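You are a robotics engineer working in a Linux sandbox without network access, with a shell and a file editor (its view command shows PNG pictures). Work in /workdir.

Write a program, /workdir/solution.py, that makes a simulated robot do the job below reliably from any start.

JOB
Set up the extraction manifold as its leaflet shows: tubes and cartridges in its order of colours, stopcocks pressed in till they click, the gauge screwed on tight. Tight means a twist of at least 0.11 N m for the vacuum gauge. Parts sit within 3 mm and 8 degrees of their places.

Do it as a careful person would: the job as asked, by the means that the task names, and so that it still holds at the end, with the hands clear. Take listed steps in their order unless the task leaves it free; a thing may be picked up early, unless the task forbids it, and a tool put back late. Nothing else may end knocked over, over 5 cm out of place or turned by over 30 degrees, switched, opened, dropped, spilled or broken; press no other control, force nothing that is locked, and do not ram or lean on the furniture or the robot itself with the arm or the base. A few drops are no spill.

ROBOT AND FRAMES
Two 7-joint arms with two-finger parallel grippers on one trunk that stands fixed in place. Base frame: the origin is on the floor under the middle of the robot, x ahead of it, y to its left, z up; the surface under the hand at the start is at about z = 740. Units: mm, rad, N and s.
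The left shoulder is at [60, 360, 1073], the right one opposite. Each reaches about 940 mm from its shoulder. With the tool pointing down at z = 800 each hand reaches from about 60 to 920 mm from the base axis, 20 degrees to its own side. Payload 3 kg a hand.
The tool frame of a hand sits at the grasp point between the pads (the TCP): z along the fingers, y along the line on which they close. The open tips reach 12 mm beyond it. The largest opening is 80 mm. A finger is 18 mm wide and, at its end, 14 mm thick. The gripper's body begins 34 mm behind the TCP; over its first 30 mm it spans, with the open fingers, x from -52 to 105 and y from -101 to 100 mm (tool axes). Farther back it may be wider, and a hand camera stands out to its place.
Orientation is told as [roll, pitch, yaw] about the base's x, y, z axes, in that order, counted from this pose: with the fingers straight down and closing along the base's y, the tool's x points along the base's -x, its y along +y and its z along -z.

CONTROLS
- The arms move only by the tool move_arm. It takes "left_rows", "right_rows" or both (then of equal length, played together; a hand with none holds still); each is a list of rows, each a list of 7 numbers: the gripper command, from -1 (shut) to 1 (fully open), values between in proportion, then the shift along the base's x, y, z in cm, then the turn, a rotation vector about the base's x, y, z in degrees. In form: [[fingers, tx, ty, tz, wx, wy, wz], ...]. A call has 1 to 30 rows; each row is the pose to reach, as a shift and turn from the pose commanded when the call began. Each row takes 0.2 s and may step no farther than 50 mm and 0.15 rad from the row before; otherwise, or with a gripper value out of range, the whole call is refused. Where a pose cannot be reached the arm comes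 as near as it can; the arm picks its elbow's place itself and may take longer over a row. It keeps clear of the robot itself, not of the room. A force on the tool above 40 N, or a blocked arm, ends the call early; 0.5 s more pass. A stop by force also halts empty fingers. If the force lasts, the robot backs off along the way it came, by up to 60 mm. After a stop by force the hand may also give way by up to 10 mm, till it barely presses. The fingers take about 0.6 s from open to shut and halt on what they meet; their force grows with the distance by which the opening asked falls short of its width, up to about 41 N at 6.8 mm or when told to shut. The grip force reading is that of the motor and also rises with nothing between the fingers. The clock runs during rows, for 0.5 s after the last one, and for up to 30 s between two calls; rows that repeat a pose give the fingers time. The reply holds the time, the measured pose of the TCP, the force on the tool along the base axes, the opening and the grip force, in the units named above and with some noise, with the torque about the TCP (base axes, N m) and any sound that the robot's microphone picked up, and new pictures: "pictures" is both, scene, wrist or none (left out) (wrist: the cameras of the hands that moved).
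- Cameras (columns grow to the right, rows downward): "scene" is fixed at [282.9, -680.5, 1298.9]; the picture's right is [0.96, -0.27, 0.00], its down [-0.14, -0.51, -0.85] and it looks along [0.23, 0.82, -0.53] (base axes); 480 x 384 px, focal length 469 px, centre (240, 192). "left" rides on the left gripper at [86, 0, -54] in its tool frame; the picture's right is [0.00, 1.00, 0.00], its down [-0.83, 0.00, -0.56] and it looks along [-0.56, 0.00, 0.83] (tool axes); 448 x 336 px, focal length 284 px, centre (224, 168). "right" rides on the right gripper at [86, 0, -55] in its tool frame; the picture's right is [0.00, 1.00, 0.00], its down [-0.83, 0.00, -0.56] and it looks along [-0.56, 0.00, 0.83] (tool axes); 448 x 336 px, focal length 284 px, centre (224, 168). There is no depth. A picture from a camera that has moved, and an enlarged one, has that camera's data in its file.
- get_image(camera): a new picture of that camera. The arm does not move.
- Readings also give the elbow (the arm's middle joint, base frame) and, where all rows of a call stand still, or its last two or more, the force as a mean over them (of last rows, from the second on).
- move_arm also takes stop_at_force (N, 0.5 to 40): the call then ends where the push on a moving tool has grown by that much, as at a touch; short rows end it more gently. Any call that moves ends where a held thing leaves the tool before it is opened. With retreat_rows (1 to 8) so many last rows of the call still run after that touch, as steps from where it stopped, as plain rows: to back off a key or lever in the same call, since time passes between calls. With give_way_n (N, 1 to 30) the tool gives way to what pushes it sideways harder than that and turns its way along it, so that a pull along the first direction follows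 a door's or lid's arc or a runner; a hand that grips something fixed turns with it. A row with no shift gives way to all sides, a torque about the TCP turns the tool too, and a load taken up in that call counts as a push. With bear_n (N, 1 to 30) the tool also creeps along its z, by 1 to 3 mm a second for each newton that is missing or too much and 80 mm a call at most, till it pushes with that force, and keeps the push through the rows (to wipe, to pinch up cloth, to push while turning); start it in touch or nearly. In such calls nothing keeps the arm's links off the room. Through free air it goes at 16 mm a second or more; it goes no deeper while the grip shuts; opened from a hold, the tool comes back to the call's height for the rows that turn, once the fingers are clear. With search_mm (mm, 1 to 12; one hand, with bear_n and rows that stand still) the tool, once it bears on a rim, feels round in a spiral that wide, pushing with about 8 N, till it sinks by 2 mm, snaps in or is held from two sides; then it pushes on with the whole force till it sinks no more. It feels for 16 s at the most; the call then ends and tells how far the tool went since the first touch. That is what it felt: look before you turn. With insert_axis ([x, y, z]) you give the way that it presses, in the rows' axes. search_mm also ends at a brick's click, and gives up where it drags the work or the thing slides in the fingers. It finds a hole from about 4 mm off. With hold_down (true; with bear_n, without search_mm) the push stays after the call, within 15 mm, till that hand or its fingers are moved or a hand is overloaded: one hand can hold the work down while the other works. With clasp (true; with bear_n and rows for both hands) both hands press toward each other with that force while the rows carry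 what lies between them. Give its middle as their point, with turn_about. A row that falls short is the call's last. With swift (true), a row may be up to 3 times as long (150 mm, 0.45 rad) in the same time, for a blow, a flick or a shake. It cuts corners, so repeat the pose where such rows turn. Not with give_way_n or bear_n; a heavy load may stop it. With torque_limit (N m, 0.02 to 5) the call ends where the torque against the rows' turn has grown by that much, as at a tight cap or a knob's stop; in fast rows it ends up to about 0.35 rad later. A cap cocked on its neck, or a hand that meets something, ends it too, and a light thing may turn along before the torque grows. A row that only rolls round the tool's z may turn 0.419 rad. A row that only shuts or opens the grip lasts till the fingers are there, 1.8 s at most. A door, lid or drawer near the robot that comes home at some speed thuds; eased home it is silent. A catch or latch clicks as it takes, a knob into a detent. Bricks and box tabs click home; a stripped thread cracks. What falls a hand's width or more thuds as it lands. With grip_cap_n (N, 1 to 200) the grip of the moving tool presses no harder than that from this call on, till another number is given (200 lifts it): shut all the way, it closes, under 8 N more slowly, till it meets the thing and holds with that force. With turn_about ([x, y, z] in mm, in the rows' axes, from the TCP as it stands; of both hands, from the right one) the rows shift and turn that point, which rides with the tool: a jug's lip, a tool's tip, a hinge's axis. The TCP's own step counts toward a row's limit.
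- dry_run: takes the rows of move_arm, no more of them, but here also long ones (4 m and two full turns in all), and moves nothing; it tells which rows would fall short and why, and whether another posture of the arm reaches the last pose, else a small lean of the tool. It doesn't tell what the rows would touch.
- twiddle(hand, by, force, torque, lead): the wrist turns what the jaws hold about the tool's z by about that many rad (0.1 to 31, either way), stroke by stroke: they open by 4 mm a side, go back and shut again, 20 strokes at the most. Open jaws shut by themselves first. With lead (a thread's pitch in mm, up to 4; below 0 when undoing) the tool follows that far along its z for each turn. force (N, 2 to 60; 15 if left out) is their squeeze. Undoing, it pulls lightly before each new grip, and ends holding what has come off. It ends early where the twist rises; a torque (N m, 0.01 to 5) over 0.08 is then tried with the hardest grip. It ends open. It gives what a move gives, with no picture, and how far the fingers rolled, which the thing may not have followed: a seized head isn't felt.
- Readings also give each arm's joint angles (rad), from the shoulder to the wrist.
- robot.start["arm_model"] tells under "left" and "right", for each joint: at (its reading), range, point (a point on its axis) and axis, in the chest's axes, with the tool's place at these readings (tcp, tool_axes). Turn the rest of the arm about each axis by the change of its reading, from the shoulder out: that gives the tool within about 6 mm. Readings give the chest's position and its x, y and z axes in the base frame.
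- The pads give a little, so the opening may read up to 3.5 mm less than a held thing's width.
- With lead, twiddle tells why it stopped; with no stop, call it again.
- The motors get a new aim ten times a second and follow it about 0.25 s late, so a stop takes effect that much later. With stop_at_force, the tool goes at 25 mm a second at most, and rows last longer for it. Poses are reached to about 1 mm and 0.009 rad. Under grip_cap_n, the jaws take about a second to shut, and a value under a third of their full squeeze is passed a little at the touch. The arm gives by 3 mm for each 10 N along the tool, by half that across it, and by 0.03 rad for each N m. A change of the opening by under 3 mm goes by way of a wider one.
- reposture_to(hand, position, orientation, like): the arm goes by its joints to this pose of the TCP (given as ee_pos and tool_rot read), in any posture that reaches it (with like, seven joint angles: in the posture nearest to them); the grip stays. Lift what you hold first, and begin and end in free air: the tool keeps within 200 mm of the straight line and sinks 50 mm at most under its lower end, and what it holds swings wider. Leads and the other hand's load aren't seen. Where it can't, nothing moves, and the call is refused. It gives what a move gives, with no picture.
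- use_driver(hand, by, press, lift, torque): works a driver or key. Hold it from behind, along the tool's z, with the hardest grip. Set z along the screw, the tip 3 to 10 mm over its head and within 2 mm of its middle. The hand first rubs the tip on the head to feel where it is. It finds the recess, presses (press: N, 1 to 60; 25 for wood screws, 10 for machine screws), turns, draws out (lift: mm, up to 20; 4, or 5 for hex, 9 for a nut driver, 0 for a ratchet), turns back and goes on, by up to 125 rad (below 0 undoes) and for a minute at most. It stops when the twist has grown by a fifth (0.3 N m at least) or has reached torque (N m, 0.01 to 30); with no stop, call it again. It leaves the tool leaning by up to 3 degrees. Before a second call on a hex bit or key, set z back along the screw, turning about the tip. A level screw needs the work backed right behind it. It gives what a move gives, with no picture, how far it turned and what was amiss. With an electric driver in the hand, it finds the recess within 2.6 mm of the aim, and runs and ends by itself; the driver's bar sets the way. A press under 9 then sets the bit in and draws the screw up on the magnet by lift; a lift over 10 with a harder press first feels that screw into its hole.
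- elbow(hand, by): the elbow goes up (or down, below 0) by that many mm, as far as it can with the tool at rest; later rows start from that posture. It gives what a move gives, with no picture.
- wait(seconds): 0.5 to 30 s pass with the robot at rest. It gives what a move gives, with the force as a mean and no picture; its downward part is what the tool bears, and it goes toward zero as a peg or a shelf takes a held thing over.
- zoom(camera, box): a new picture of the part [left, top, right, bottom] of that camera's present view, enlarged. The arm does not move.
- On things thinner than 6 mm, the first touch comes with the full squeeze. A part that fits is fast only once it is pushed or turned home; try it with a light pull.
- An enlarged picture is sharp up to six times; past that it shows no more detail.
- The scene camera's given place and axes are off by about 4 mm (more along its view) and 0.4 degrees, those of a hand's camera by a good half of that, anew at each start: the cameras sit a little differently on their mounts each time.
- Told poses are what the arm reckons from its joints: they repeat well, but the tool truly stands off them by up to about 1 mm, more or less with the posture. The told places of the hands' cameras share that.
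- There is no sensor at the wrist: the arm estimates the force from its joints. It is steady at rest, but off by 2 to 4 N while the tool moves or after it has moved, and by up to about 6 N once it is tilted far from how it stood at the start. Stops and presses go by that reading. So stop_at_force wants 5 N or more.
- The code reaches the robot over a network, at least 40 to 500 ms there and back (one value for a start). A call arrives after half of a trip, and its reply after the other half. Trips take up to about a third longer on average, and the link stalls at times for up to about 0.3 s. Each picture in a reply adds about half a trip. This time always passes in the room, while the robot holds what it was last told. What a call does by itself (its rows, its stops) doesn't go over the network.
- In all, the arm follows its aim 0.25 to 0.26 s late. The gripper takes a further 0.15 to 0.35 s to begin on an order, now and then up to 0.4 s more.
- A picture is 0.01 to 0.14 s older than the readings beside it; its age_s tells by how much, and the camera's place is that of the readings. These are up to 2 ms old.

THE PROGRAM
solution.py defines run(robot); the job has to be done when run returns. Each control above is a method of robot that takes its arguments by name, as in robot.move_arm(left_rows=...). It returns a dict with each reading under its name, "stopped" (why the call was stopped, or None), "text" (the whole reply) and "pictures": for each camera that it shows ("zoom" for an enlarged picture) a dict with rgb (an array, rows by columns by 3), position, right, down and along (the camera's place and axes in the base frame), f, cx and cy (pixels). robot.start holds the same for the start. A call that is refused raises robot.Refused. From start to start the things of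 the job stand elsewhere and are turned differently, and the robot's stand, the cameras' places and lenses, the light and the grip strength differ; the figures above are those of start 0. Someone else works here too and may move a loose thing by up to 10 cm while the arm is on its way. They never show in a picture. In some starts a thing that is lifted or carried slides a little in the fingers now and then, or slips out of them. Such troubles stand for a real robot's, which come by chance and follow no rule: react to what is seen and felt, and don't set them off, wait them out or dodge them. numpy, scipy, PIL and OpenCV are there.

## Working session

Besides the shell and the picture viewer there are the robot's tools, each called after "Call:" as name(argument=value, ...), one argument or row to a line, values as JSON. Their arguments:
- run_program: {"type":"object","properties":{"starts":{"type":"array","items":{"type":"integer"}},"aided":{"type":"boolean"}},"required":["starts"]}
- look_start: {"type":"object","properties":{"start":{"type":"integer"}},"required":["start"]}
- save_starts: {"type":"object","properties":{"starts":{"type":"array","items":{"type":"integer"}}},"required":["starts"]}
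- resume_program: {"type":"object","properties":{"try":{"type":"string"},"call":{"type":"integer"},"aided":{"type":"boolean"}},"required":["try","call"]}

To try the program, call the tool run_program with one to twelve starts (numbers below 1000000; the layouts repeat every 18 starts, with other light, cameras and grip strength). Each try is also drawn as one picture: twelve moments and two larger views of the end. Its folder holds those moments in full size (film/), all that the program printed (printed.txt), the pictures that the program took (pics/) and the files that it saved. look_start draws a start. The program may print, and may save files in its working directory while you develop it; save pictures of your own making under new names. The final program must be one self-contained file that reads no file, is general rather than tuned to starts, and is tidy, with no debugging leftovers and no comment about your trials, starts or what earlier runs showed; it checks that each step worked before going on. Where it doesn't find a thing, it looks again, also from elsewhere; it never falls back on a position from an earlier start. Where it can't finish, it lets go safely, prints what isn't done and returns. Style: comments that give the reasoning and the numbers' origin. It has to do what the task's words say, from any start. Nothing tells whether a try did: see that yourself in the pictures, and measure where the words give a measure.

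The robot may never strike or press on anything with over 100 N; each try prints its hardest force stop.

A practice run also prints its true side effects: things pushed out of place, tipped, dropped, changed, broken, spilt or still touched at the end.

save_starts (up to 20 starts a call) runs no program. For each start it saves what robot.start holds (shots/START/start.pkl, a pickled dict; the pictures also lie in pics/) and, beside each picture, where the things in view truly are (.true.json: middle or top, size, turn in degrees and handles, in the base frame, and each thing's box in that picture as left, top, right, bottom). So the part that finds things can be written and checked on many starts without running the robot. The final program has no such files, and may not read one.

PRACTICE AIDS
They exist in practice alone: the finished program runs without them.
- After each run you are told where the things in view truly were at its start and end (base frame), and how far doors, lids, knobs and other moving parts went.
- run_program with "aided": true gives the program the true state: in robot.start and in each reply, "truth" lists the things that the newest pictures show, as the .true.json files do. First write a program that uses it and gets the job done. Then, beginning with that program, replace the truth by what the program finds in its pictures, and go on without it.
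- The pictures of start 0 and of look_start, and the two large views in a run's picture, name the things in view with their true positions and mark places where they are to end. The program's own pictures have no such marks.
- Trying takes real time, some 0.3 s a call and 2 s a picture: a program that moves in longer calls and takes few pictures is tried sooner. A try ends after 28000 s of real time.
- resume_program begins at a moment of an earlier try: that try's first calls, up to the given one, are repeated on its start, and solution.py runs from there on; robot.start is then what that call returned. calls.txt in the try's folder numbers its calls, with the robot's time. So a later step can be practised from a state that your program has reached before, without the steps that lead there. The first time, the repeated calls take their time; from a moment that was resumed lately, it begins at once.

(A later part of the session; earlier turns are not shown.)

Call:
run_program(
  starts=[4],
  aided=true,
)

```text
start 4: the program ran to its end; ended at 15 s after 14 calls; force stops 0; side effects: none; picture: runs/004_start4/film.png
truly, at the start (base frame, mm): tube carrier middle [497.0, 355.0, 802.0], turned -86.0 degrees; manifold lid middle [685.0, 388.0, 767.0], turned -90.0 degrees; collection tube middle [710.0, -124.0, 796.0], turned -90.0 degrees; extraction cartridge middle [674.0, -100.0, 755.0], turned 176.0 degrees; collection tube middle [710.0, -40.0, 796.0], turned -90.0 degrees; extraction cartridge middle [740.0, 20.0, 756.0], turned 79.0 degrees; collection tube middle [710.0, -166.0, 796.0], turned -90.0 degrees; extraction cartridge middle [659.0, -172.0, 757.0], turned -178.0 degrees; collection tube middle [710.0, -82.0,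 796.0], turned -90.0 degrees; extraction cartridge middle [500.0, 181.0, 755.0], turned -162.0 degrees; stopcock middle [430.0, -180.0, 746.0], turned 145.0 degrees; stopcock middle [656.0, -227.0, 746.0], turned -67.0 degrees; stopcock middle [561.0, 35.0, 752.0], turned -157.0 degrees; stopcock middle [582.0, -119.0, 752.0], turned -24.0 degrees; vacuum gauge middle [471.0, 53.0, 762.0], turned -158.0 degrees; manifold tank middle [650.0, 129.0, 812.0], turned -90.0 degrees
truly, at the end (base frame, mm): manifold lid middle [685.0, 388.0, 767.0], turned -90.0 degrees; collection tube middle [710.0, -124.0, 796.0], turned -90.0 degrees; extraction cartridge middle [674.0, -100.0, 755.0], turned 176.0 degrees; collection tube middle [710.0, -40.0, 796.0], turned -90.0 degrees; extraction cartridge middle [740.0, 20.0, 756.0], turned 79.0 degrees; collection tube middle [710.0, -166.0, 796.0], turned -90.0 degrees; extraction cartridge middle [659.0, -172.0, 757.0], turned -178.0 degrees; collection tube middle [710.0, -82.0, 796.0], turned -90.0 degrees; extraction cartridge middle [500.0, 181.0, 755.0], turned -162.0 degrees; stopcock middle [430.0, -180.0, 746.0], turned 145.0 degrees; stopcock middle [656.0, -227.0, 746.0], turned -67.0 degrees; stopcock middle [561.0, 35.0, 752.0], turned -157.0 degrees; stopcock middle [582.0, -119.0, 752.0], turned -24.0 degrees; vacuum gauge middle [471.0, 53.0, 762.0], turned -158.0 degrees; manifold tank middle [650.0, 129.0, 812.0], turned -90.0 degrees; manifold kit tray middle [605.0, 150.0, 758.0], turned -90.0 degrees
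bow: [-17.9, 360.0, 1390.0]
right_ee_pos: [499.6, -330.0, 1135.0]
right_tool_rot: [0.0, 0.0, 0.0]
right_contact_force: [0.8, -1.4, -0.5]
right_moment: [0.06, 0.07, -0.11]
right_finger_gap: 79.9
right_grasp_force: 0.1
right_joint angles: [0.188, -0.368, -0.106, 2.292, -0.04, 1.216, 0.103]
right_elbow: [25.0, -375.9, 1397.0]
left joints allow a turn about the tool's z of: [4.712, -2.793]
chest position: [0.0, -0.1, 1073.2]
chest axes: [[1.0, 0.0001, 0.0], [-0.0001, 1.0, 0.0], [0.0, 0.0, 1.0]]
time: 12.8
left_ee_pos: [450.3, 299.7, 1100.4]
left_tool_rot: [0.0, 0.002, 0.001]
left_contact_force: [1.2, 0.3, 0.5]
left_moment: [-0.04, -0.09, 0.1]
left_finger_gap: 79.9
left_grasp_force: 0.1
left_joint angles: [0.073, -0.494, 0.073, 2.487, 0.038, 1.148, 0.122]
left_elbow: [-17.0, 360.1, 1390.0]
right_ee_pos: [559.6, -80.4, 999.4]
right_tool_rot: [0.0, 0.0, 0.0]
right_contact_force: [-0.7, -1.5, -1.7]
right_moment: [0.25, -0.15, 0.01]
right_finger_gap: 79.9
right_grasp_force: 0.1
right_joint angles: [0.372, 0.152, 0.141, 2.07, -0.028, 0.922, 0.529]
right_elbow: [175.0, -302.0, 1373.0]
right joints allow a turn about the tool's z of: [1.571, -4.189]
chest position: [0.2, -0.1, 1073.2]
chest axes: [[1.0, 0.0001, 0.0], [-0.0001, 1.0, 0.0], [0.0, 0.0, 1.0]]
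{'position': array([ 474.5,  -80.1, 1054.5]), 'right': array([1.e-03, 1.e+00, 5.e-04]), 'down': array([ 0.8268, -0.001 ,  0.5625]), 'along': array([ 5.625e-01, -1.000e-04, -8.268e-01]), 'f': 567.0, 'cx': 448.0, 'cy': 336.0, 'age_s': 0.035, 'rgb': (336, 448, 3)}
2.00 times; it has an f, cx and cy of its own
{'position': array([ 474.4,  -80.1, 1054.5]), 'right': array([8.e-04, 1.e+00, 4.e-04]), 'down': array([ 0.8268, -0.0009,  0.5625]), 'along': array([ 5.625e-01, -1.000e-04, -8.268e-01]), 'f': 567.0, 'cx': 0.0, 'cy': 336.0, 'age_s': 0.041, 'rgb': (336, 448, 3)}
2.00 times; it has an f, cx and cy of its own
{'position': array([ 474.4,  -80.1, 1054.5]), 'right': array([8.e-04, 1.e+00, 4.e-04]), 'down': array([ 8.268e-01, -8.000e-04,  5.625e-01]), 'along': array([ 5.625e-01, -1.000e-04, -8.268e-01]), 'f': 567.0, 'cx': 448.0, 'cy': 136.0, 'age_s': 0.052, 'rgb': (336, 448, 3)}
2.00 times; it has an f, cx and cy of its own
{'position': array([ 474.4,  -80.1, 1054.5]), 'right': array([8.e-04, 1.e+00, 4.e-04]), 'down': array([ 0.8268, -0.0009,  0.5625]), 'along': array([ 5.625e-01, -1.000e-04, -8.268e-01]), 'f': 567.0, 'cx': 0.0, 'cy': 136.0, 'age_s': 0.027, 'rgb': (336, 448, 3)}
2.00 times; it has an f, cx and cy of its own
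```

```bash
cd /workdir; ls -R runs/004_start4; cat runs/004_start4/calls.txt; head -60 runs/004_start4/printed.txt
```

```text
runs/004_start4:
calls.txt
film
film.png
pics
printed.txt
solution.py

runs/004_start4/film:
00_0s.png
01_0s.png
02_5s.png
03_5s.png
04_5s.png
05_5s.png
06_13s.png
07_13s.png
08_13s.png
09_13s.png
10_15s.png
11_15s.png

runs/004_start4/pics:
000_left.json
000_left.png
000_right.json
000_right.png
000_scene.json
000_scene.png
001_zoom.json
001_zoom.png
003_left.json
003_left.png
005_zoom.json
005_zoom.png
006_zoom.json
006_zoom.png
007_zoom.json
007_zoom.png
008_zoom.json
008_zoom.png
009_zoom.json
009_zoom.png
011_right.json
011_right.png
013_zoom.json
013_zoom.png
014_zoom.json
014_zoom.png
015_zoom.json
015_zoom.png
016_zoom.json
016_zoom.png
1 0.2 s zoom
2 2.6 s move_arm
3 5.3 s move_arm
4 5.7 s zoom
5 6.1 s zoom
6 6.6 s zoom
7 7.0 s zoom
8 7.5 s zoom
9 10.2 s move_arm
10 12.8 s move_arm
11 13.2 s zoom
12 13.7 s zoom
13 14.1 s zoom
14 14.5 s zoom
{'position': array([ 112. ,  174.8, 2125. ]), 'right': array([-0.1498, -0.9887,  0.    ]), 'down': array([-0.9365,  0.1418, -0.3208]), 'along': array([ 0.3172, -0.048 , -0.9471]), 'f': 1368.7, 'cx': 389.2, 'cy': 476.1, 'age_s': 0.063, 'rgb': (384, 480, 3)}
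2.59 times; it has an f, cx and cy of its own
time: 2.6
left_ee_pos: [516.9, 333.8, 1042.2]
left_tool_rot: [0.002, 0.0, -0.005]
left_contact_force: [-1.0, 0.7, 1.7]
left_moment: [-0.03, -0.16, 0.1]
left_finger_gap: 79.9
left_grasp_force: 0.0
left_joint angles: [-0.005, -0.236, 0.061, 2.409, 0.014, 0.967, 0.042]
left_elbow: [66.9, 354.9, 1399.1]
right_ee_pos: [499.5, -330.2, 1134.8]
right_tool_rot: [0.002, -0.002, 0.0]
right_contact_force: [0.8, -2.9, -0.4]
right_moment: [0.23, 0.02, 0.06]
right_finger_gap: 79.9
right_grasp_force: 0.0
right_joint angles: [0.188, -0.368, -0.108, 2.292, -0.04, 1.215, 0.101]
right_elbow: [25.0, -375.9, 1397.0]
right joints allow a turn about the tool's z of: [2.094, -4.538]
chest position: [0.0, -0.1, 1073.2]
chest axes: [[1.0, -0.0001, 0.0], [0.0001, 1.0, 0.0], [0.0, 0.0, 1.0]]
time: 5.3
left_ee_pos: [699.8, 119.7, 1100.2]
left_tool_rot: [0.001, -0.436, 0.002]
left_contact_force: [1.5, -0.7, -0.7]
left_moment: [0.1, -0.09, 0.28]
left_finger_gap: 79.9
left_grasp_force: 0.1
left_joint angles: [0.171, 0.209, 0.227, 1.859, -0.326, 0.695, 0.595]
left_elbow: [198.9, 317.0, 1364.9]
right_ee_pos: [499.6, -330.1, 1134.9]
right_tool_rot: [0.0, 0.0, 0.0]
right_contact_force: [1.0, -1.0, -1.4]
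right_moment: [0.04, -0.07, -0.02]
right_finger_gap: 79.9
right_grasp_force: 0.0
right_joint angles: [0.188, -0.368, -0.106, 2.292, -0.04, 1.216, 0.103]
right_elbow: [25.0, -375.9, 1397.0]
left joints allow a turn about the tool's z of: [4.363, -1.571]
chest position: [0.1, -0.1, 1073.2]
chest axes: [[1.0, -0.0001, 0.0], [0.0001, 1.0, 0.0], [0.0, 0.0, 1.0]]
{'position': array([ 598.8,  119.8, 1112.4]), 'right': array([-0.002 ,  1.    ,  0.0011]), 'down': array([5.115e-01, 1.000e-04, 8.593e-01]), 'along': array([ 0.8593,  0.0023, -0.5115]), 'f': 283.5, 'cx': 224.0, 'cy': 168.0, 'age_s': 0.022, 'rgb': (336, 448, 3)}
1.00 times; it has an f, cx and cy of its own
{'position': array([ 598.8,  119.7, 1112.3]), 'right': array([-0.002 ,  1.    ,  0.0013]), 'down': array([ 5.117e-01, -1.000e-04,  8.591e-01]), 'along': array([ 0.8591,  0.0023, -0.5117]), 'f': 774.5, 'cx': 448.0, 'cy': 458.9, 'age_s': 0.034, 'rgb': (336, 448, 3)}
2.73 times; it has an f, cx and cy of its own
{'position': array([ 598.8,  119.8, 1112.3]), 'right': array([-0.002 ,  1.    ,  0.0013]), 'down': array([ 5.117e-01, -1.000e-04,  8.591e-01]), 'along': array([ 0.8591,  0.0024, -0.5117]), 'f': 774.5, 'cx': -0.0, 'cy': 458.9, 'age_s': 0.026, 'rgb': (336, 448, 3)}
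2.73 times; it has an f, cx and cy of its own
{'position': array([ 598.8,  119.8, 1112.3]), 'right': array([-0.002 ,  1.    ,  0.0013]), 'down': array([ 5.117e-01, -1.000e-04,  8.591e-01]), 'along': array([ 0.8591,  0.0024, -0.5117]), 'f': 774.5, 'cx': 448.0, 'cy': 185.8, 'age_s': 0.027, 'rgb': (336, 448, 3)}
2.73 times; it has an f, cx and cy of its own
{'position': array([ 598.8,  119.8, 1112.3]), 'right': array([-0.002 ,  1.    ,  0.0013]), 'down': array([ 5.117e-01, -1.000e-04,  8.591e-01]), 'along': array([ 0.8591,  0.0024, -0.5117]), 'f': 774.5, 'cx': -0.0, 'cy': 185.8, 'age_s': 0.036, 'rgb': (336, 448, 3)}
2.73 times; it has an f, cx and cy of its own
time: 10.2
left_ee_pos: [450.0, 299.5, 1100.5]
left_tool_rot: [0.0, 0.0, 0.001]
left_contact_force: [0.0, 0.3, 2.6]
left_moment: [0.02, -0.26, 0.11]
left_finger_gap: 79.9
left_grasp_force: 0.1
left_joint angles: [0.073, -0.494, 0.073, 2.489, 0.038, 1.148, 0.122]
```

```bash
cd /workdir; cat > mont.py <<'EOF'
import sys
from PIL import Image
def mont(files,out,cols=2,scale=1,rot=0):
    ims=[Image.open(f).convert('RGB').rotate(rot) for f in files]
    w=int(max(i.width for i in ims)*scale);h=int(max(i.height for i in ims)*scale)
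    rows=(len(ims)+cols-1)//cols
    W=Image.new('RGB',(w*cols,h*rows))
    for k,i in enumerate(ims):
        W.paste(i.resize((int(i.width*scale),int(i.height*scale)),Image.LANCZOS),(w*(k%cols),h*(k//cols)))
    W.save(out)
if __name__=='__main__':
    mont(sys.argv[5:],sys.argv[1],int(sys.argv[2]),float(sys.argv[3]),int(sys.argv[4]))
EOF
cd runs/004_start4/pics; python3 ../../../mont.py ../../../tmp/a.png 2 1.6 180 009_zoom.png 008_zoom.png 007_zoom.png 006_zoom.png;  python3 ../../../mont.py ../../../tmp/b.png 2 1.4 0 001_zoom.png 011_right.png 013_zoom.png 014_zoom.png 015_zoom.png 016_zoom.png
```

```text
(no output)
```

View /workdir/tmp/a.png

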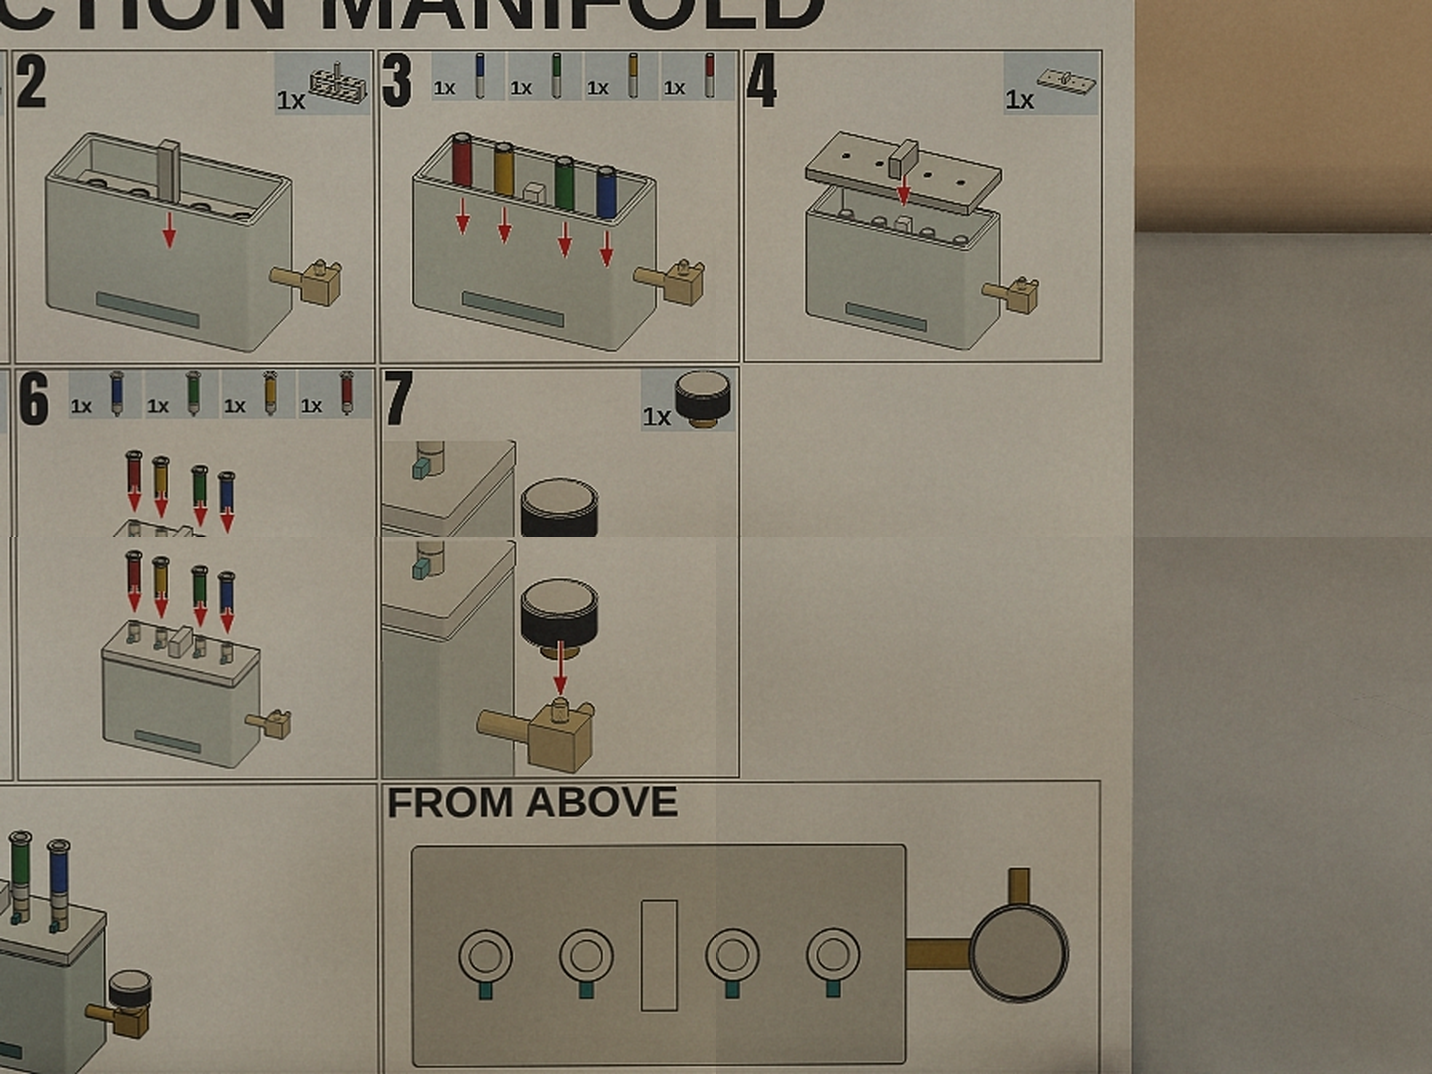

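View /workdir/tmp/b.png

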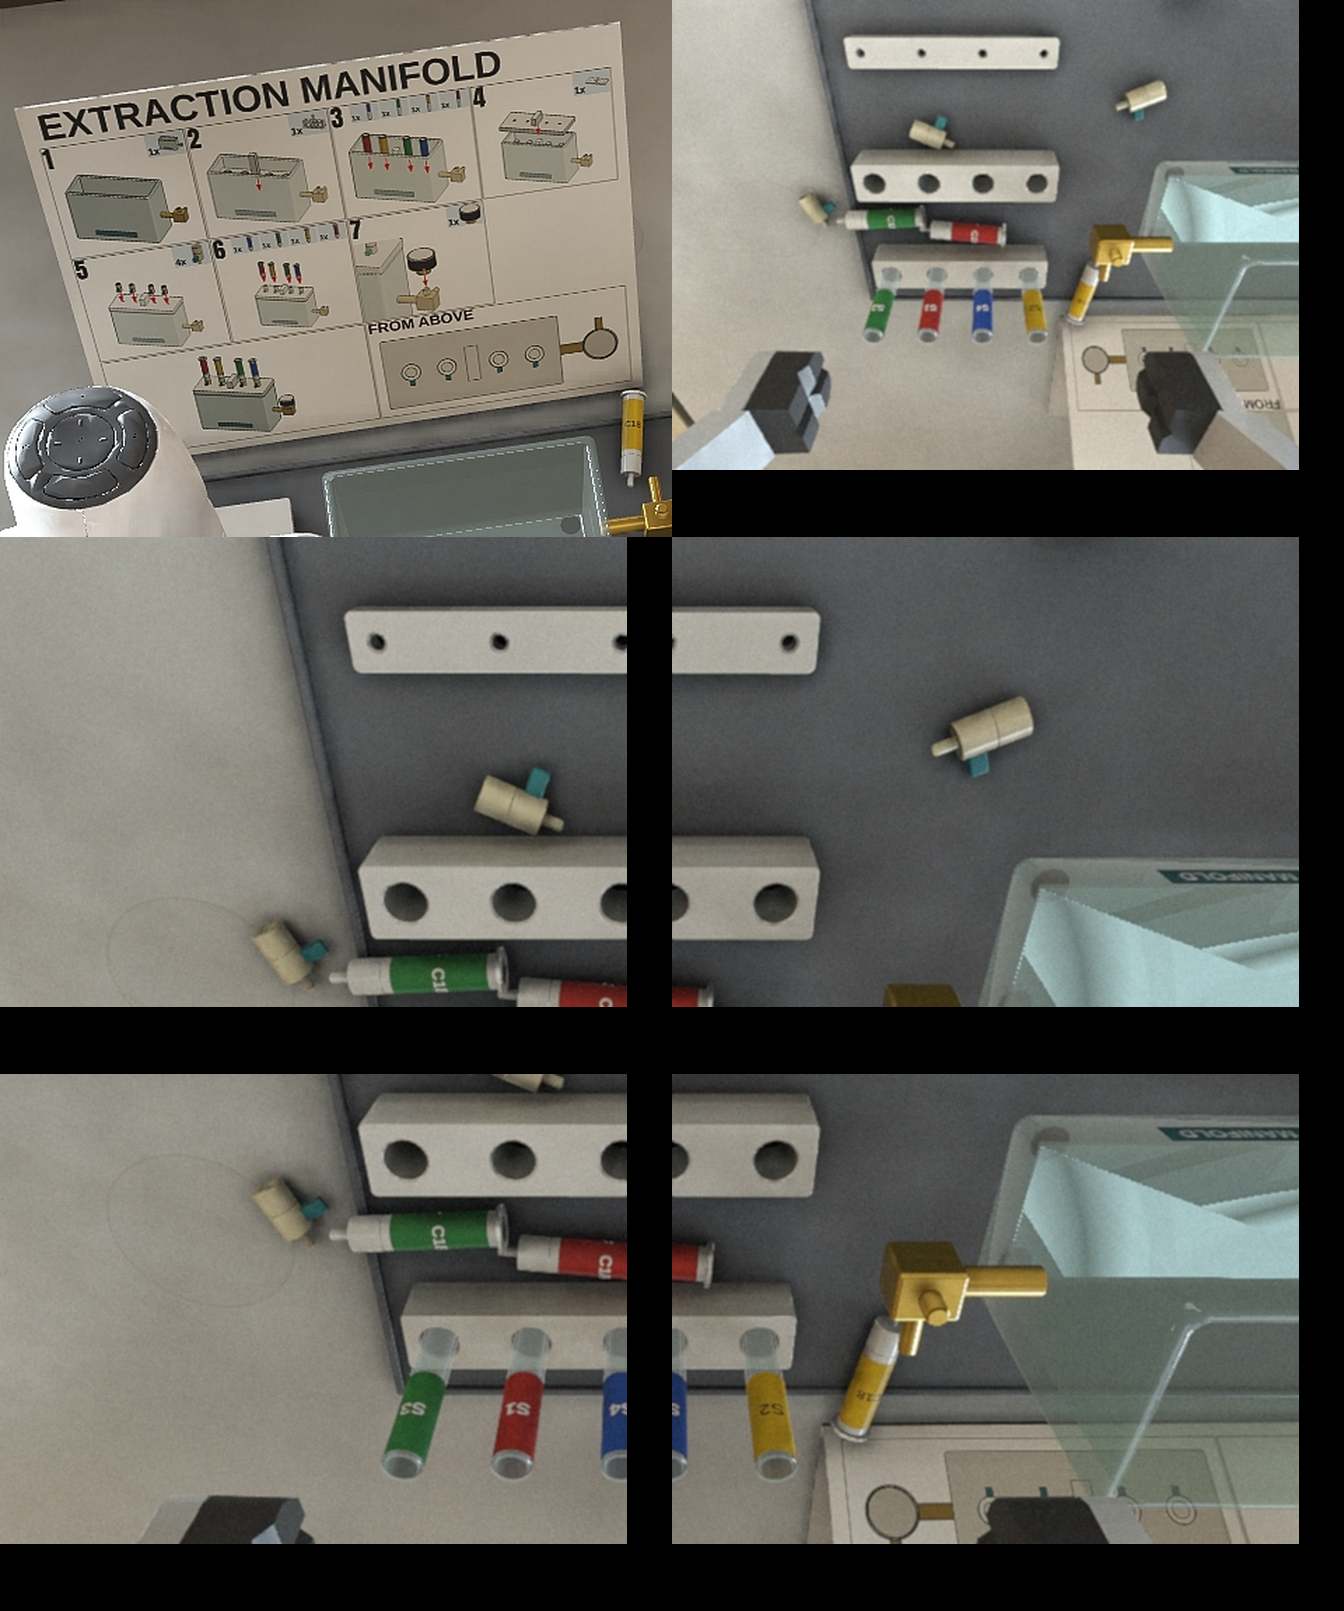

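```bash
cd /workdir; cat > tmp/lay.py <<'EOF'
import json,numpy as np,cv2
W=np.full((3*420,6*330,3),255,np.uint8)
for i in range(18):
    T={}
    th=[]
    for c in ['scene','left','right']:
        for t in json.load(open(f'shots/{i}/pics/000_{c}.true.json'))['things']:
            k=(t['name'],tuple(t['centre']))
            T[k]=t
    th=list(T.values())
    tube=[t for t in th if 'collection' in t['name']]
    tank=[t for t in th if 'tank' in t['name']]
    lid=[t for t in th if 'lid' in t['name']]
    o=np.array(tank[0]['centre'][:2]) if tank else np.array(lid[0]['centre'][:2])-[35,259]
    print(i,'tank',o,'n',len(th), 'keys',set(k for t in th for k in t)-{'name','centre','size','yaw','tilt','foot_top_z','box'})
    print('   C',' '.join(f"({t['centre'][0]-o[0]:.0f},{t['centre'][1]-o[1]:.0f},{t['centre'][2]:.0f} t{t['tilt']})" for t in th if 'cartr' in t['name']))
    print('   S',' '.join(f"({t['centre'][0]-o[0]:.0f},{t['centre'][1]-o[1]:.0f},{t['centre'][2]:.0f} t{t['tilt']})" for t in th if 'stop' in t['name']),' G',' '.join(f"({t['centre'][0]-o[0]:.0f},{t['centre'][1]-o[1]:.0f},{t['centre'][2]:.0f} t{t['tilt']})" for t in th if 'gauge' in t['name']))
EOF
python3 tmp/lay.py
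```

```text
0 tank [550.  79.] n 16 keys set()
   C (97,-265,755 t88) (25,-263,755 t88) (-78,-232,755 t88) (76,-119,755 t88)
   S (-154,22,752 t90) (-227,-261,746 t90) (-210,-6,750 t90) (-67,-334,753 t124)  G (-125,-87,762 t0)
1 tank [550.  79.] n 16 keys set()
   C (-103,121,755 t88) (-80,-160,755 t88) (-168,-250,755 t88) (-51,-323,757 t83)
   S (-220,-1,746 t90) (155,-227,746 t90) (-218,-222,746 t90) (-135,39,752 t90)  G (-88,-53,762 t0)
2 tank [550.  79.] n 16 keys set()
   C (-71,36,755 t88) (-194,-203,757 t84) (-88,138,755 t88) (76,-78,755 t88)
   S (-231,-64,746 t90) (77,-6,752 t90) (-107,-372,746 t90) (-186,-283,752 t90)  G (-215,107,756 t0)
3 tank [500.  29.] n 16 keys set()
   C (15,-164,755 t88) (-147,-358,749 t88) (-253,-345,747 t92) (124,-385,749 t88)
   S (-219,-58,746 t90) (128,-315,746 t90) (-90,-351,746 t90) (-93,-300,752 t90)  G (-144,0,762 t0)
4 tank [650. 129.] n 16 keys set()
   C (24,-229,755 t88) (90,-109,756 t85) (9,-301,757 t91) (-150,52,755 t88)
   S (-220,-309,746 t90) (6,-356,746 t90) (-89,-94,752 t90) (-68,-248,752 t90)  G (-179,-76,762 t0)
5 tank [500. 129.] n 16 keys set()
   C (-179,-355,753 t80) (99,-351,749 t88) (-158,112,755 t88) (-132,-123,755 t88)
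   S (-97,-367,746 t90) (-99,31,752 t90) (-178,-234,752 t90)  G (-190,-23,762 t0)
6 tank [600.  79.] n 16 keys set()
   C (-146,-130,755 t88) (-91,-236,755 t88) (-123,125,755 t88) (-150,32,755 t88)
   S (-43,-347,746 t90) (6,-181,752 t90) (81,-22,752 t90) (95,-275,752 t90)  G (-160,181,762 t0)
7 tank [600. 129.] n 16 keys set()
   C (136,-316,755 t98) (-148,-95,755 t88) (-58,-317,757 t90) (-82,-149,755 t88)
   S (101,-269,753 t100) (-196,-114,754 t90) (-189,-256,752 t95) (160,-274,746 t90)  G (-174,218,762 t0)
8 tank [650.  29.] n 16 keys set()
   C (-70,-142,755 t88) (-75,-54,755 t88) (88,69,756 t86) (131,-216,755 t98)
   S (85,-83,752 t90) (92,-237,752 t90) (-118,-13,752 t90) (133,-252,746 t90)  G (-110,51,762 t0)
9 tank [500. -21.] n 16 keys set()
   C (-184,-133,757 t91) (-186,-20,755 t88) (-129,-38,755 t88) (-85,16,755 t88)
   S (-53,-379,746 t90) (-73,-89,752 t90) (27,-226,752 t90) (-165,-343,746 t90)  G (-90,74,762 t0)
10 tank [650.  79.] n 16 keys set()
   C (-190,-316,757 t92) (85,19,757 t91) (75,-383,749 t88) (-226,-173,753 t79)
   S (-189,-128,753 t78) (-78,114,752 t90) (-182,-84,752 t90) (76,-343,746 t90)  G (-218,-27,756 t0)
11 tank [550.  79.] n 16 keys set()
   C (86,-123,756 t86) (179,-216,749 t88) (91,-349,749 t88) (-102,-431,749 t88)
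   S (-177,-173,752 t90) (-215,-241,748 t102) (-94,-30,752 t90) (-234,-35,746 t90)  G (-159,45,762 t0)
12 tank [600. -21.] n 16 keys set()
   C (10,-126,755 t88) (-146,-376,749 t88) (-236,-80,749 t96) (-45,-434,749 t88)
   S (81,-47,752 t90) (-90,-352,746 t90) (-223,-308,746 t90) (-180,-106,752 t90)  G (-171,191,762 t0)
13 tank [700.  79.] n 16 keys set()
   C (-107,-352,753 t79) (-187,-240,756 t85) (-182,-118,757 t91) (-179,-69,756 t86)
   S (-45,-362,746 t90) (95,-92,752 t90) (-146,33,752 t90) (-203,-183,756 t89)  G (-184,-314,762 t0)
14 tank [500.  79.] n 16 keys set()
   C (-197,-198,758 t92) (-160,-390,749 t88) (20,-311,757 t91) (-108,-343,749 t88)
   S (-66,50,752 t90) (-229,-116,746 t90) (74,-101,752 t90) (-21,-366,746 t90)  G (-89,-51,762 t0)
15 tank [500. 179.] n 16 keys set()
   C (124,-385,749 t88) (-36,-415,749 t88) (-221,-146,755 t97) (-152,-406,749 t88)
   S (-137,-127,752 t90) (-179,11,752 t90) (72,-388,746 t90) (99,-277,752 t90)  G (-165,137,762 t0)
16 tank [500. -21.] n 16 keys set()
   C (45,-404,749 t88) (-81,-230,755 t88) (-78,-348,753 t79) (92,-96,756 t86)
   S (-118,90,752 t90) (0,-345,747 t76) (26,-176,752 t90) (-149,-339,749 t90)  G (-168,-4,762 t0)
17 tank [500. -21.] n 16 keys set()
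   C (-103,-84,755 t88) (-9,-418,749 t88) (73,33,755 t88) (-193,-145,757 t83)
   S (-178,-368,746 t90) (-53,-438,746 t90) (-143,14,752 t90) (-224,-293,746 t90)  G (-92,54,762 t0)
```

View /workdir/runs/004_start4/film.png

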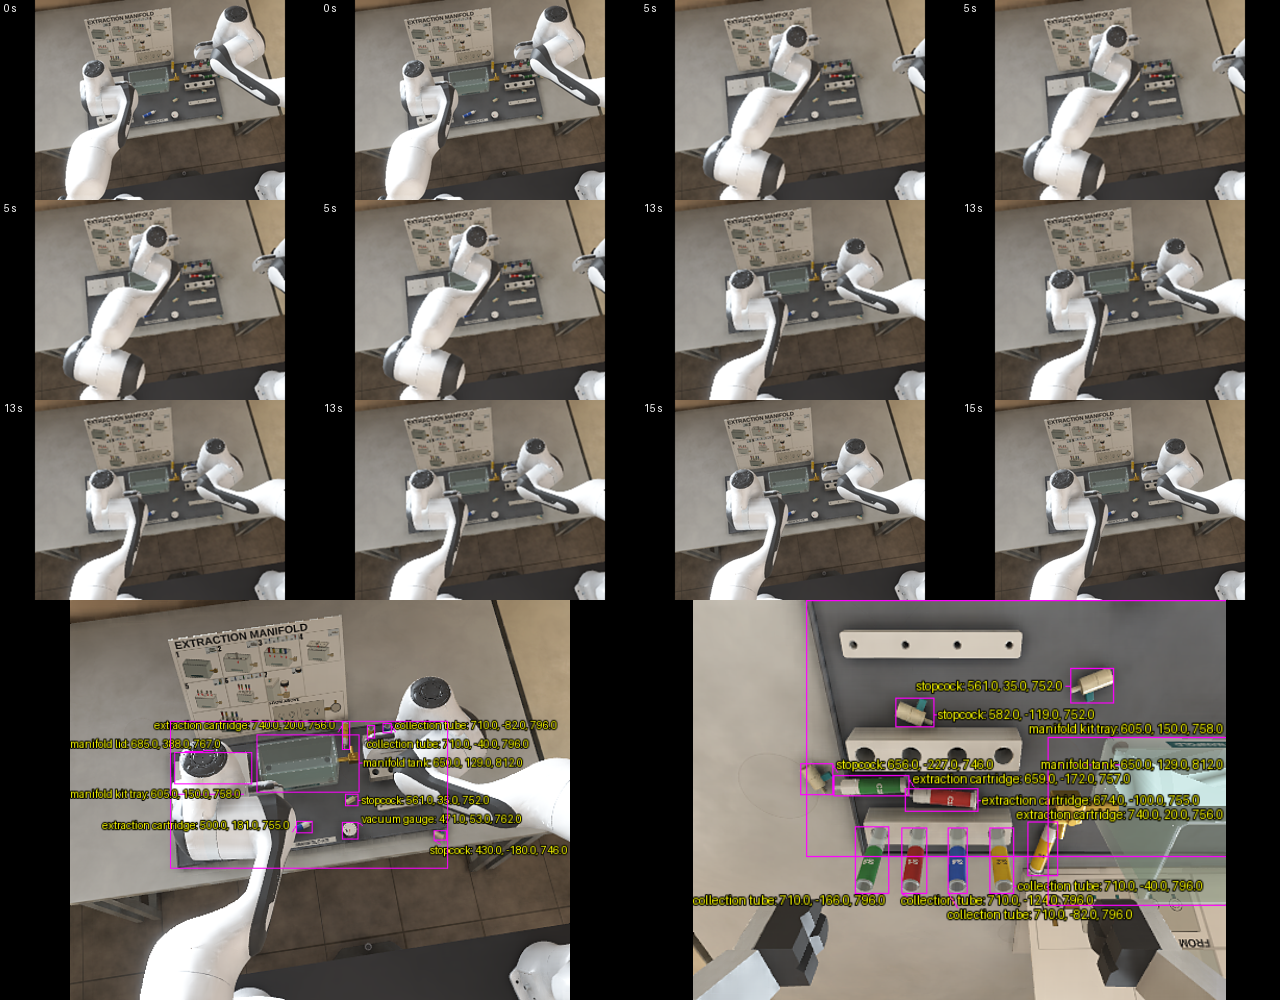

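```bash
cd /workdir; cat > xlib.py <<'EOF'
import numpy as np, json, pickle
from scipy.spatial.transform import Rotation as Rot
R0=np.diag([-1.,1,-1])
def rot(ax,d): return Rot.from_euler(ax,d,degrees=True).as_matrix()
def pose(r,h):
    return np.array(r[h+'_ee_pos'],float), Rot.from_euler('xyz',r[h+'_tool_rot']).as_matrix()@R0
CAM=np.array([86,0,-54.5]); 
class A:
    def __init__(s,robot,h):
        s.robot=robot;s.h=h;s.p,s.R=pose(robot.start,h);s.g=1
    def go(s,p=None,R=None,g=None,hold=1,step=40,**kw):
        p=s.p if p is None else np.array(p,float); R=s.R if R is None else R
        if g is not None: s.g=g
        w=Rot.from_matrix(R@s.R.T).as_rotvec(); d=p-s.p
        n=int(max(np.linalg.norm(d)/step,np.linalg.norm(w)/0.14))+1
        rows=[[s.g,*(d*(i+1)/n/10),*np.degrees(w*(i+1)/n)] for i in range(n)]
        rows+=[rows[-1]]*hold
        r=s.robot.move_arm(**{s.h+'_rows':rows[:30]},**kw)
        s.p,s.R=p,R
        q,Q=pose(r,s.h)
        if r['stopped']: s.p,s.R=q,Q
        h=s.h
        extra=[l for l in r['text'].split('\n') if not l.startswith(('left_','right_','chest','time'))]
        print(h,'t',r['time'],'to',p.round(1),'err',(q-p).round(1),'rot',np.degrees(Rot.from_matrix(Q@R.T).as_rotvec()).round(1),'F',r[h+'_contact_force'],'gap',r[h+'_finger_gap'],r[h+'_grasp_force'],r['stopped'],extra)
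        s.r=r
        return r
    def campose(s,eye,R):
        return s.go(np.array(eye,float)-R@CAM,R)
    def zoom(s,box=(0,0,448,336),name=None):
        r=s.robot.zoom(camera=s.h,box=[float(b) for b in box])
        if name: pickle.dump((r['pictures']['zoom'],s.r if hasattr(s,'r') else None),open(name+'.pkl','wb'))
        return r
    def zoom_at(s,P,size,name=None):
        c=s.p+s.R@CAM; v=s.R.T@(np.array(P,float)-c)
        z=v@[-.5625,0,.8268]; u=224+283.5*v[1]/z; w=168+283.5*(v@[-.8268,0,-.5625])/z
        k=min(max(size*283.5/z/2,28),168)
        u=np.clip(u,k*4/3,448-k*4/3); w=np.clip(w,k,336-k)
        return s.zoom([u-k*4/3,w-k,u+k*4/3,w+k],name)
def things(r,n): return [t for t in (r['truth']['things'] if isinstance(r['truth'],dict) else r['truth']) if n in t['name']]
EOF
cat > x1.py <<'EOF'
def run(robot):
    print(robot.start['truth'])
    L=A(robot,'left');R=A(robot,'right')
    L.go([450,230,1100],R0); R.go([450,-230,1100],R0)
    R.zoom([0,220,150,336],'f_open'); 
    R.go(g=-0.5,hold=4); R.zoom([149,224,299,336],'f_20')
    R.go(g=-1,hold=4); R.zoom([149,224,299,336],'f_0')
    # right camera looks along +y at the left hand
    Rl=rot('z',90)@rot('y',-55.8)@R0
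    R.go(g=1)
    R.go([450,-100,1100],rot('z',90)@R0)
    R.campose([450,-170,1130],Rl)
    L.go([450,200,1080],R0)
    R.zoom_at([450,200,1160],260,'h_side')
    L.go([450,200,1080],rot('z',-90)@R0)
    R.zoom_at([450,200,1160],260,'h_back')
    L.go([450,130,1130],rot('z',-90)@R0,g=-0.3,hold=4)
    R.zoom_at([450,130,1140],70,'f_back')
    L.go([450,130,1130],rot('z',-45)@R0,g=0.3,hold=4)
    R.zoom_at([450,130,1140],70,'f_45')
    L.go([450,150,1130],rot('z',0)@R0,g=-1,hold=4)
    R.zoom_at([450,150,1150],90,'f_side')
    L.go([450,150,1130],rot('x',-45)@R0,g=0,hold=4)
    L.go([450,100,1130],rot('x',-90)@R0,g=0,hold=4)
    R.zoom_at([450,100,1130],70,'f_tip')
    R.zoom_at([450,100,1130],200,'h_tip')
EOF
cat xlib.py x1.py > solution.py
```

```text
(no output)
```

Call:
run_program(
  starts=[6],
  aided=true,
)

```text
start 6: the program ran to its end; ended at 34 s after 24 calls; force stops 0; side effects: none; picture: runs/005_start6/film.png
truly, at the start (base frame, mm): tube carrier middle [510.0, 338.0, 802.0], turned -90.0 degrees; manifold lid middle [635.0, 338.0, 767.0], turned -90.0 degrees; collection tube middle [660.0, -174.0, 796.0], turned -90.0 degrees; extraction cartridge middle [454.0, -51.0, 755.0], turned 1.0 degrees; collection tube middle [660.0, -90.0, 796.0], turned -90.0 degrees; extraction cartridge middle [509.0, -157.0, 755.0], turned 21.0 degrees; collection tube middle [660.0, -216.0, 796.0], turned -90.0 degrees; extraction cartridge middle [477.0, 204.0, 755.0], turned -143.0 degrees; collection tube middle [660.0, -132.0, 796.0], turned -90.0 degrees; extraction cartridge middle [450.0, 111.0, 755.0], turned 29.0 degrees; stopcock middle [557.0, -268.0, 746.0], turned 81.0 degrees; stopcock middle [606.0, -102.0,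 752.0], turned 9.0 degrees; stopcock middle [681.0, 57.0, 752.0], turned 91.0 degrees; stopcock middle [695.0, -196.0, 752.0], turned 172.0 degrees; vacuum gauge middle [440.0, 260.0, 762.0], turned -9.0 degrees; manifold tank middle [600.0, 79.0, 812.0], turned -90.0 degrees
truly, at the end (base frame, mm): tube carrier middle [510.0, 338.0, 802.0], turned -90.0 degrees; manifold lid middle [635.0, 338.0, 767.0], turned -90.0 degrees; extraction cartridge middle [454.0, -51.0, 755.0], turned 1.0 degrees; extraction cartridge middle [509.0, -157.0, 755.0], turned 21.0 degrees; collection tube middle [660.0, -216.0, 796.0], turned -90.0 degrees; extraction cartridge middle [477.0, 204.0, 755.0], turned -143.0 degrees; extraction cartridge middle [450.0, 111.0, 755.0], turned 29.0 degrees; stopcock middle [557.0, -268.0, 746.0], turned 81.0 degrees; stopcock middle [606.0, -102.0, 752.0], turned 9.0 degrees; stopcock middle [681.0, 57.0, 752.0], turned 91.0 degrees; vacuum gauge middle [440.0, 260.0, 762.0], turned -9.0 degrees; manifold tank middle [600.0, 79.0, 812.0], turned -90.0 degrees; manifold kit tray middle [555.0, 100.0, 758.0], turned -90.0 degrees
0.] err [-0.4 -0.5  0.2] rot [0. 0. 0.] F [0.9, 0.2, -1.5] gap 80.1 0.0 None ["left joints allow a turn about the tool's z of: [4.887, -2.618]"]
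right t 3.4 to [ 450. -230. 1100.] err [-0.1 -0.5 -0.2] rot [ 0.   0.1 -0.1] F [-0.1, 2.6, 2.3] gap 80.1 0.0 None ["right joints allow a turn about the tool's z of: [2.618, -4.887]"]
right t 6.3 to [ 450. -230. 1100.] err [-0.1 -0.5 -0.2] rot [0.  0.1 0. ] F [-0.9, 2.8, 2.1] gap 19.8 0.0 None ["right joints allow a turn about the tool's z of: [2.618, -4.887]"]
right t 8.5 to [ 450. -230. 1100.] err [-0.1 -0.5 -0.2] rot [0.  0.1 0. ] F [-1.4, 2.3, 1.7] gap 0.0 25.7 None ["right joints allow a turn about the tool's z of: [2.618, -4.887]"]
right t 10.5 to [ 450. -230. 1100.] err [-0.1 -0.5 -0.2] rot [0.  0.1 0. ] F [-0.9, 2.1, 1.2] gap 79.9 0.1 None ["right joints allow a turn about the tool's z of: [2.618, -4.887]"]
right t 13.8 to [ 450. -100. 1100.] err [ 0.  -0.5 -0.1] rot [-0.2  0.1  0.1] F [-1.2, 1.3, 0.0] gap 79.9 0.1 None ["right joints allow a turn about the tool's z of: [3.142, -2.793]"]
right t 16.0 to [ 450.   -76.6 1170.5] err [ 0.1 -0.9  0.4] rot [ 0.1 -0.1 -0.2] F [0.0, 2.0, 3.3] gap 79.9 0.1 None ["right joints allow a turn about the tool's z of: [3.84, -3.316]"]
left t 17.0 to [ 450.  200. 1080.] err [ 0.  -0.2  0.3] rot [0. 0. 0.] F [0.2, 0.4, -1.3] gap 80.1 0.0 None ["left joints allow a turn about the tool's z of: [4.189, -2.443]"]
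left t 20.4 to [ 450.  200. 1080.] err [ 0.  -0.4 -0.1] rot [ 0.  0. -0.] F [-0.2, 0.7, 0.1] gap 80.1 0.1 None ["left joints allow a turn about the tool's z of: [2.618, -4.014]"]
left t 22.6 to [ 450.  130. 1130.] err [-0.3 -0.6  0.1] rot [0.1 0.  0.2] F [-0.8, -0.8, 0.3] gap 27.9 0.0 None ["left joints allow a turn about the tool's z of: [2.793, -4.014]"]
left t 25.4 to [ 450.  130. 1130.] err [-0.1 -0.2 -0.1] rot [0.1 0.1 0. ] F [0.4, -0.4, -0.1] gap 51.9 0.2 None ["left joints allow a turn about the tool's z of: [3.491, -2.443]"]
left t 28.1 to [ 450.  150. 1130.] err [-0.2 -0.1 -0.4] rot [-0.   0.1  0.1] F [-0.7, -0.3, -0.4] gap 0.0 24.7 None ["left joints allow a turn about the tool's z of: [5.061, -1.745]"]
left t 31.0 to [ 450.  150. 1130.] err [ 0.2 -0.1  0.4] rot [ 0.2 -0.1  0.1] F [-2.2, 0.5, -1.9] gap 40.0 0.1 None ["left joints allow a turn about the tool's z of: [4.712, -2.269]"]
left t 33.6 to [ 450.  100. 1130.] err [0.  0.2 0.1] rot [ 0.1 -0.2  0. ] F [-1.6, 1.2, -3.2] gap 40.0 0.1 None ["left joints allow a turn about the tool's z of: [2.793, -2.793]"]
```

```bash
cd /workdir/runs/005_start6; head -c 1500 printed.txt; ls . pics; cd pics; python3 /workdir/mont.py /workdir/tmp/a.png 3 1.1 0 *_zoom.png
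```

```text
[{'name': 'tube carrier', 'centre': [510.0, 338.0, 802.0], 'size': [176.0, 68.0, 112.0], 'yaw': -90.0, 'tilt': 0, 'foot_top_z': [746.0, 858.0]}, {'name': 'manifold lid', 'centre': [635.0, 338.0, 767.0], 'size': [196.0, 88.0, 43.0], 'yaw': -90.0, 'tilt': 0, 'foot_top_z': [746.0, 789.0]}, {'name': 'collection tube', 'centre': [660.0, -174.0, 796.0], 'size': [16.0, 16.0, 100.0], 'yaw': -90.0, 'tilt': 0, 'foot_top_z': [746.0, 846.0]}, {'name': 'extraction cartridge', 'centre': [454.0, -51.0, 755.0], 'size': [21.0, 21.0, 76.0], 'yaw': 1.0, 'tilt': 88, 'foot_top_z': [743.0, 767.0]}, {'name': 'collection tube', 'centre': [660.0, -90.0, 796.0], 'size': [16.0, 16.0, 100.0], 'yaw': -90.0, 'tilt': 0, 'foot_top_z': [746.0, 846.0]}, {'name': 'extraction cartridge', 'centre': [509.0, -157.0, 755.0], 'size': [21.0, 21.0, 76.0], 'yaw': 21.0, 'tilt': 88, 'foot_top_z': [741.0, 769.0]}, {'name': 'collection tube', 'centre': [660.0, -216.0, 796.0], 'size': [16.0, 16.0, 100.0], 'yaw': -90.0, 'tilt': 0, 'foot_top_z': [746.0, 846.0]}, {'name': 'extraction cartridge', 'centre': [477.0, 204.0, 755.0], 'size': [21.0, 21.0, 76.0], 'yaw': -143.0, 'tilt': 88, 'foot_top_z': [740.0, 769.0]}, {'name': 'collection tube', 'centre': [660.0, -132.0, 796.0], 'size': [16.0, 16.0, 100.0], 'yaw': -90.0, 'tilt': 0, 'foot_top_z': [746.0, 846.0]}, {'name': 'extraction cartridge', 'centre': [450.0, 111.0, 755.0], 'size': [21.0, 21.0, 76.0], 'yaw': 29.0, 'tilt': 88, 'foot_top_z': [740.0, 769.0]}, {'name': 'stopcock', 'c.:
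calls.txt
f_0.pkl
f_20.pkl
f_45.pkl
f_back.pkl
f_open.pkl
f_side.pkl
f_tip.pkl
film
film.png
h_back.pkl
h_side.pkl
h_tip.pkl
pics
printed.txt
solution.py

pics:
000_left.json
000_left.png
000_right.json
000_right.png
000_scene.json
000_scene.png
003_zoom.json
003_zoom.png
006_zoom.json
006_zoom.png
008_zoom.json
008_zoom.png
014_zoom.json
014_zoom.png
017_zoom.json
017_zoom.png
019_zoom.json
019_zoom.png
021_zoom.json
021_zoom.png
024_zoom.json
024_zoom.png
028_zoom.json
028_zoom.png
029_zoom.json
029_zoom.png
```

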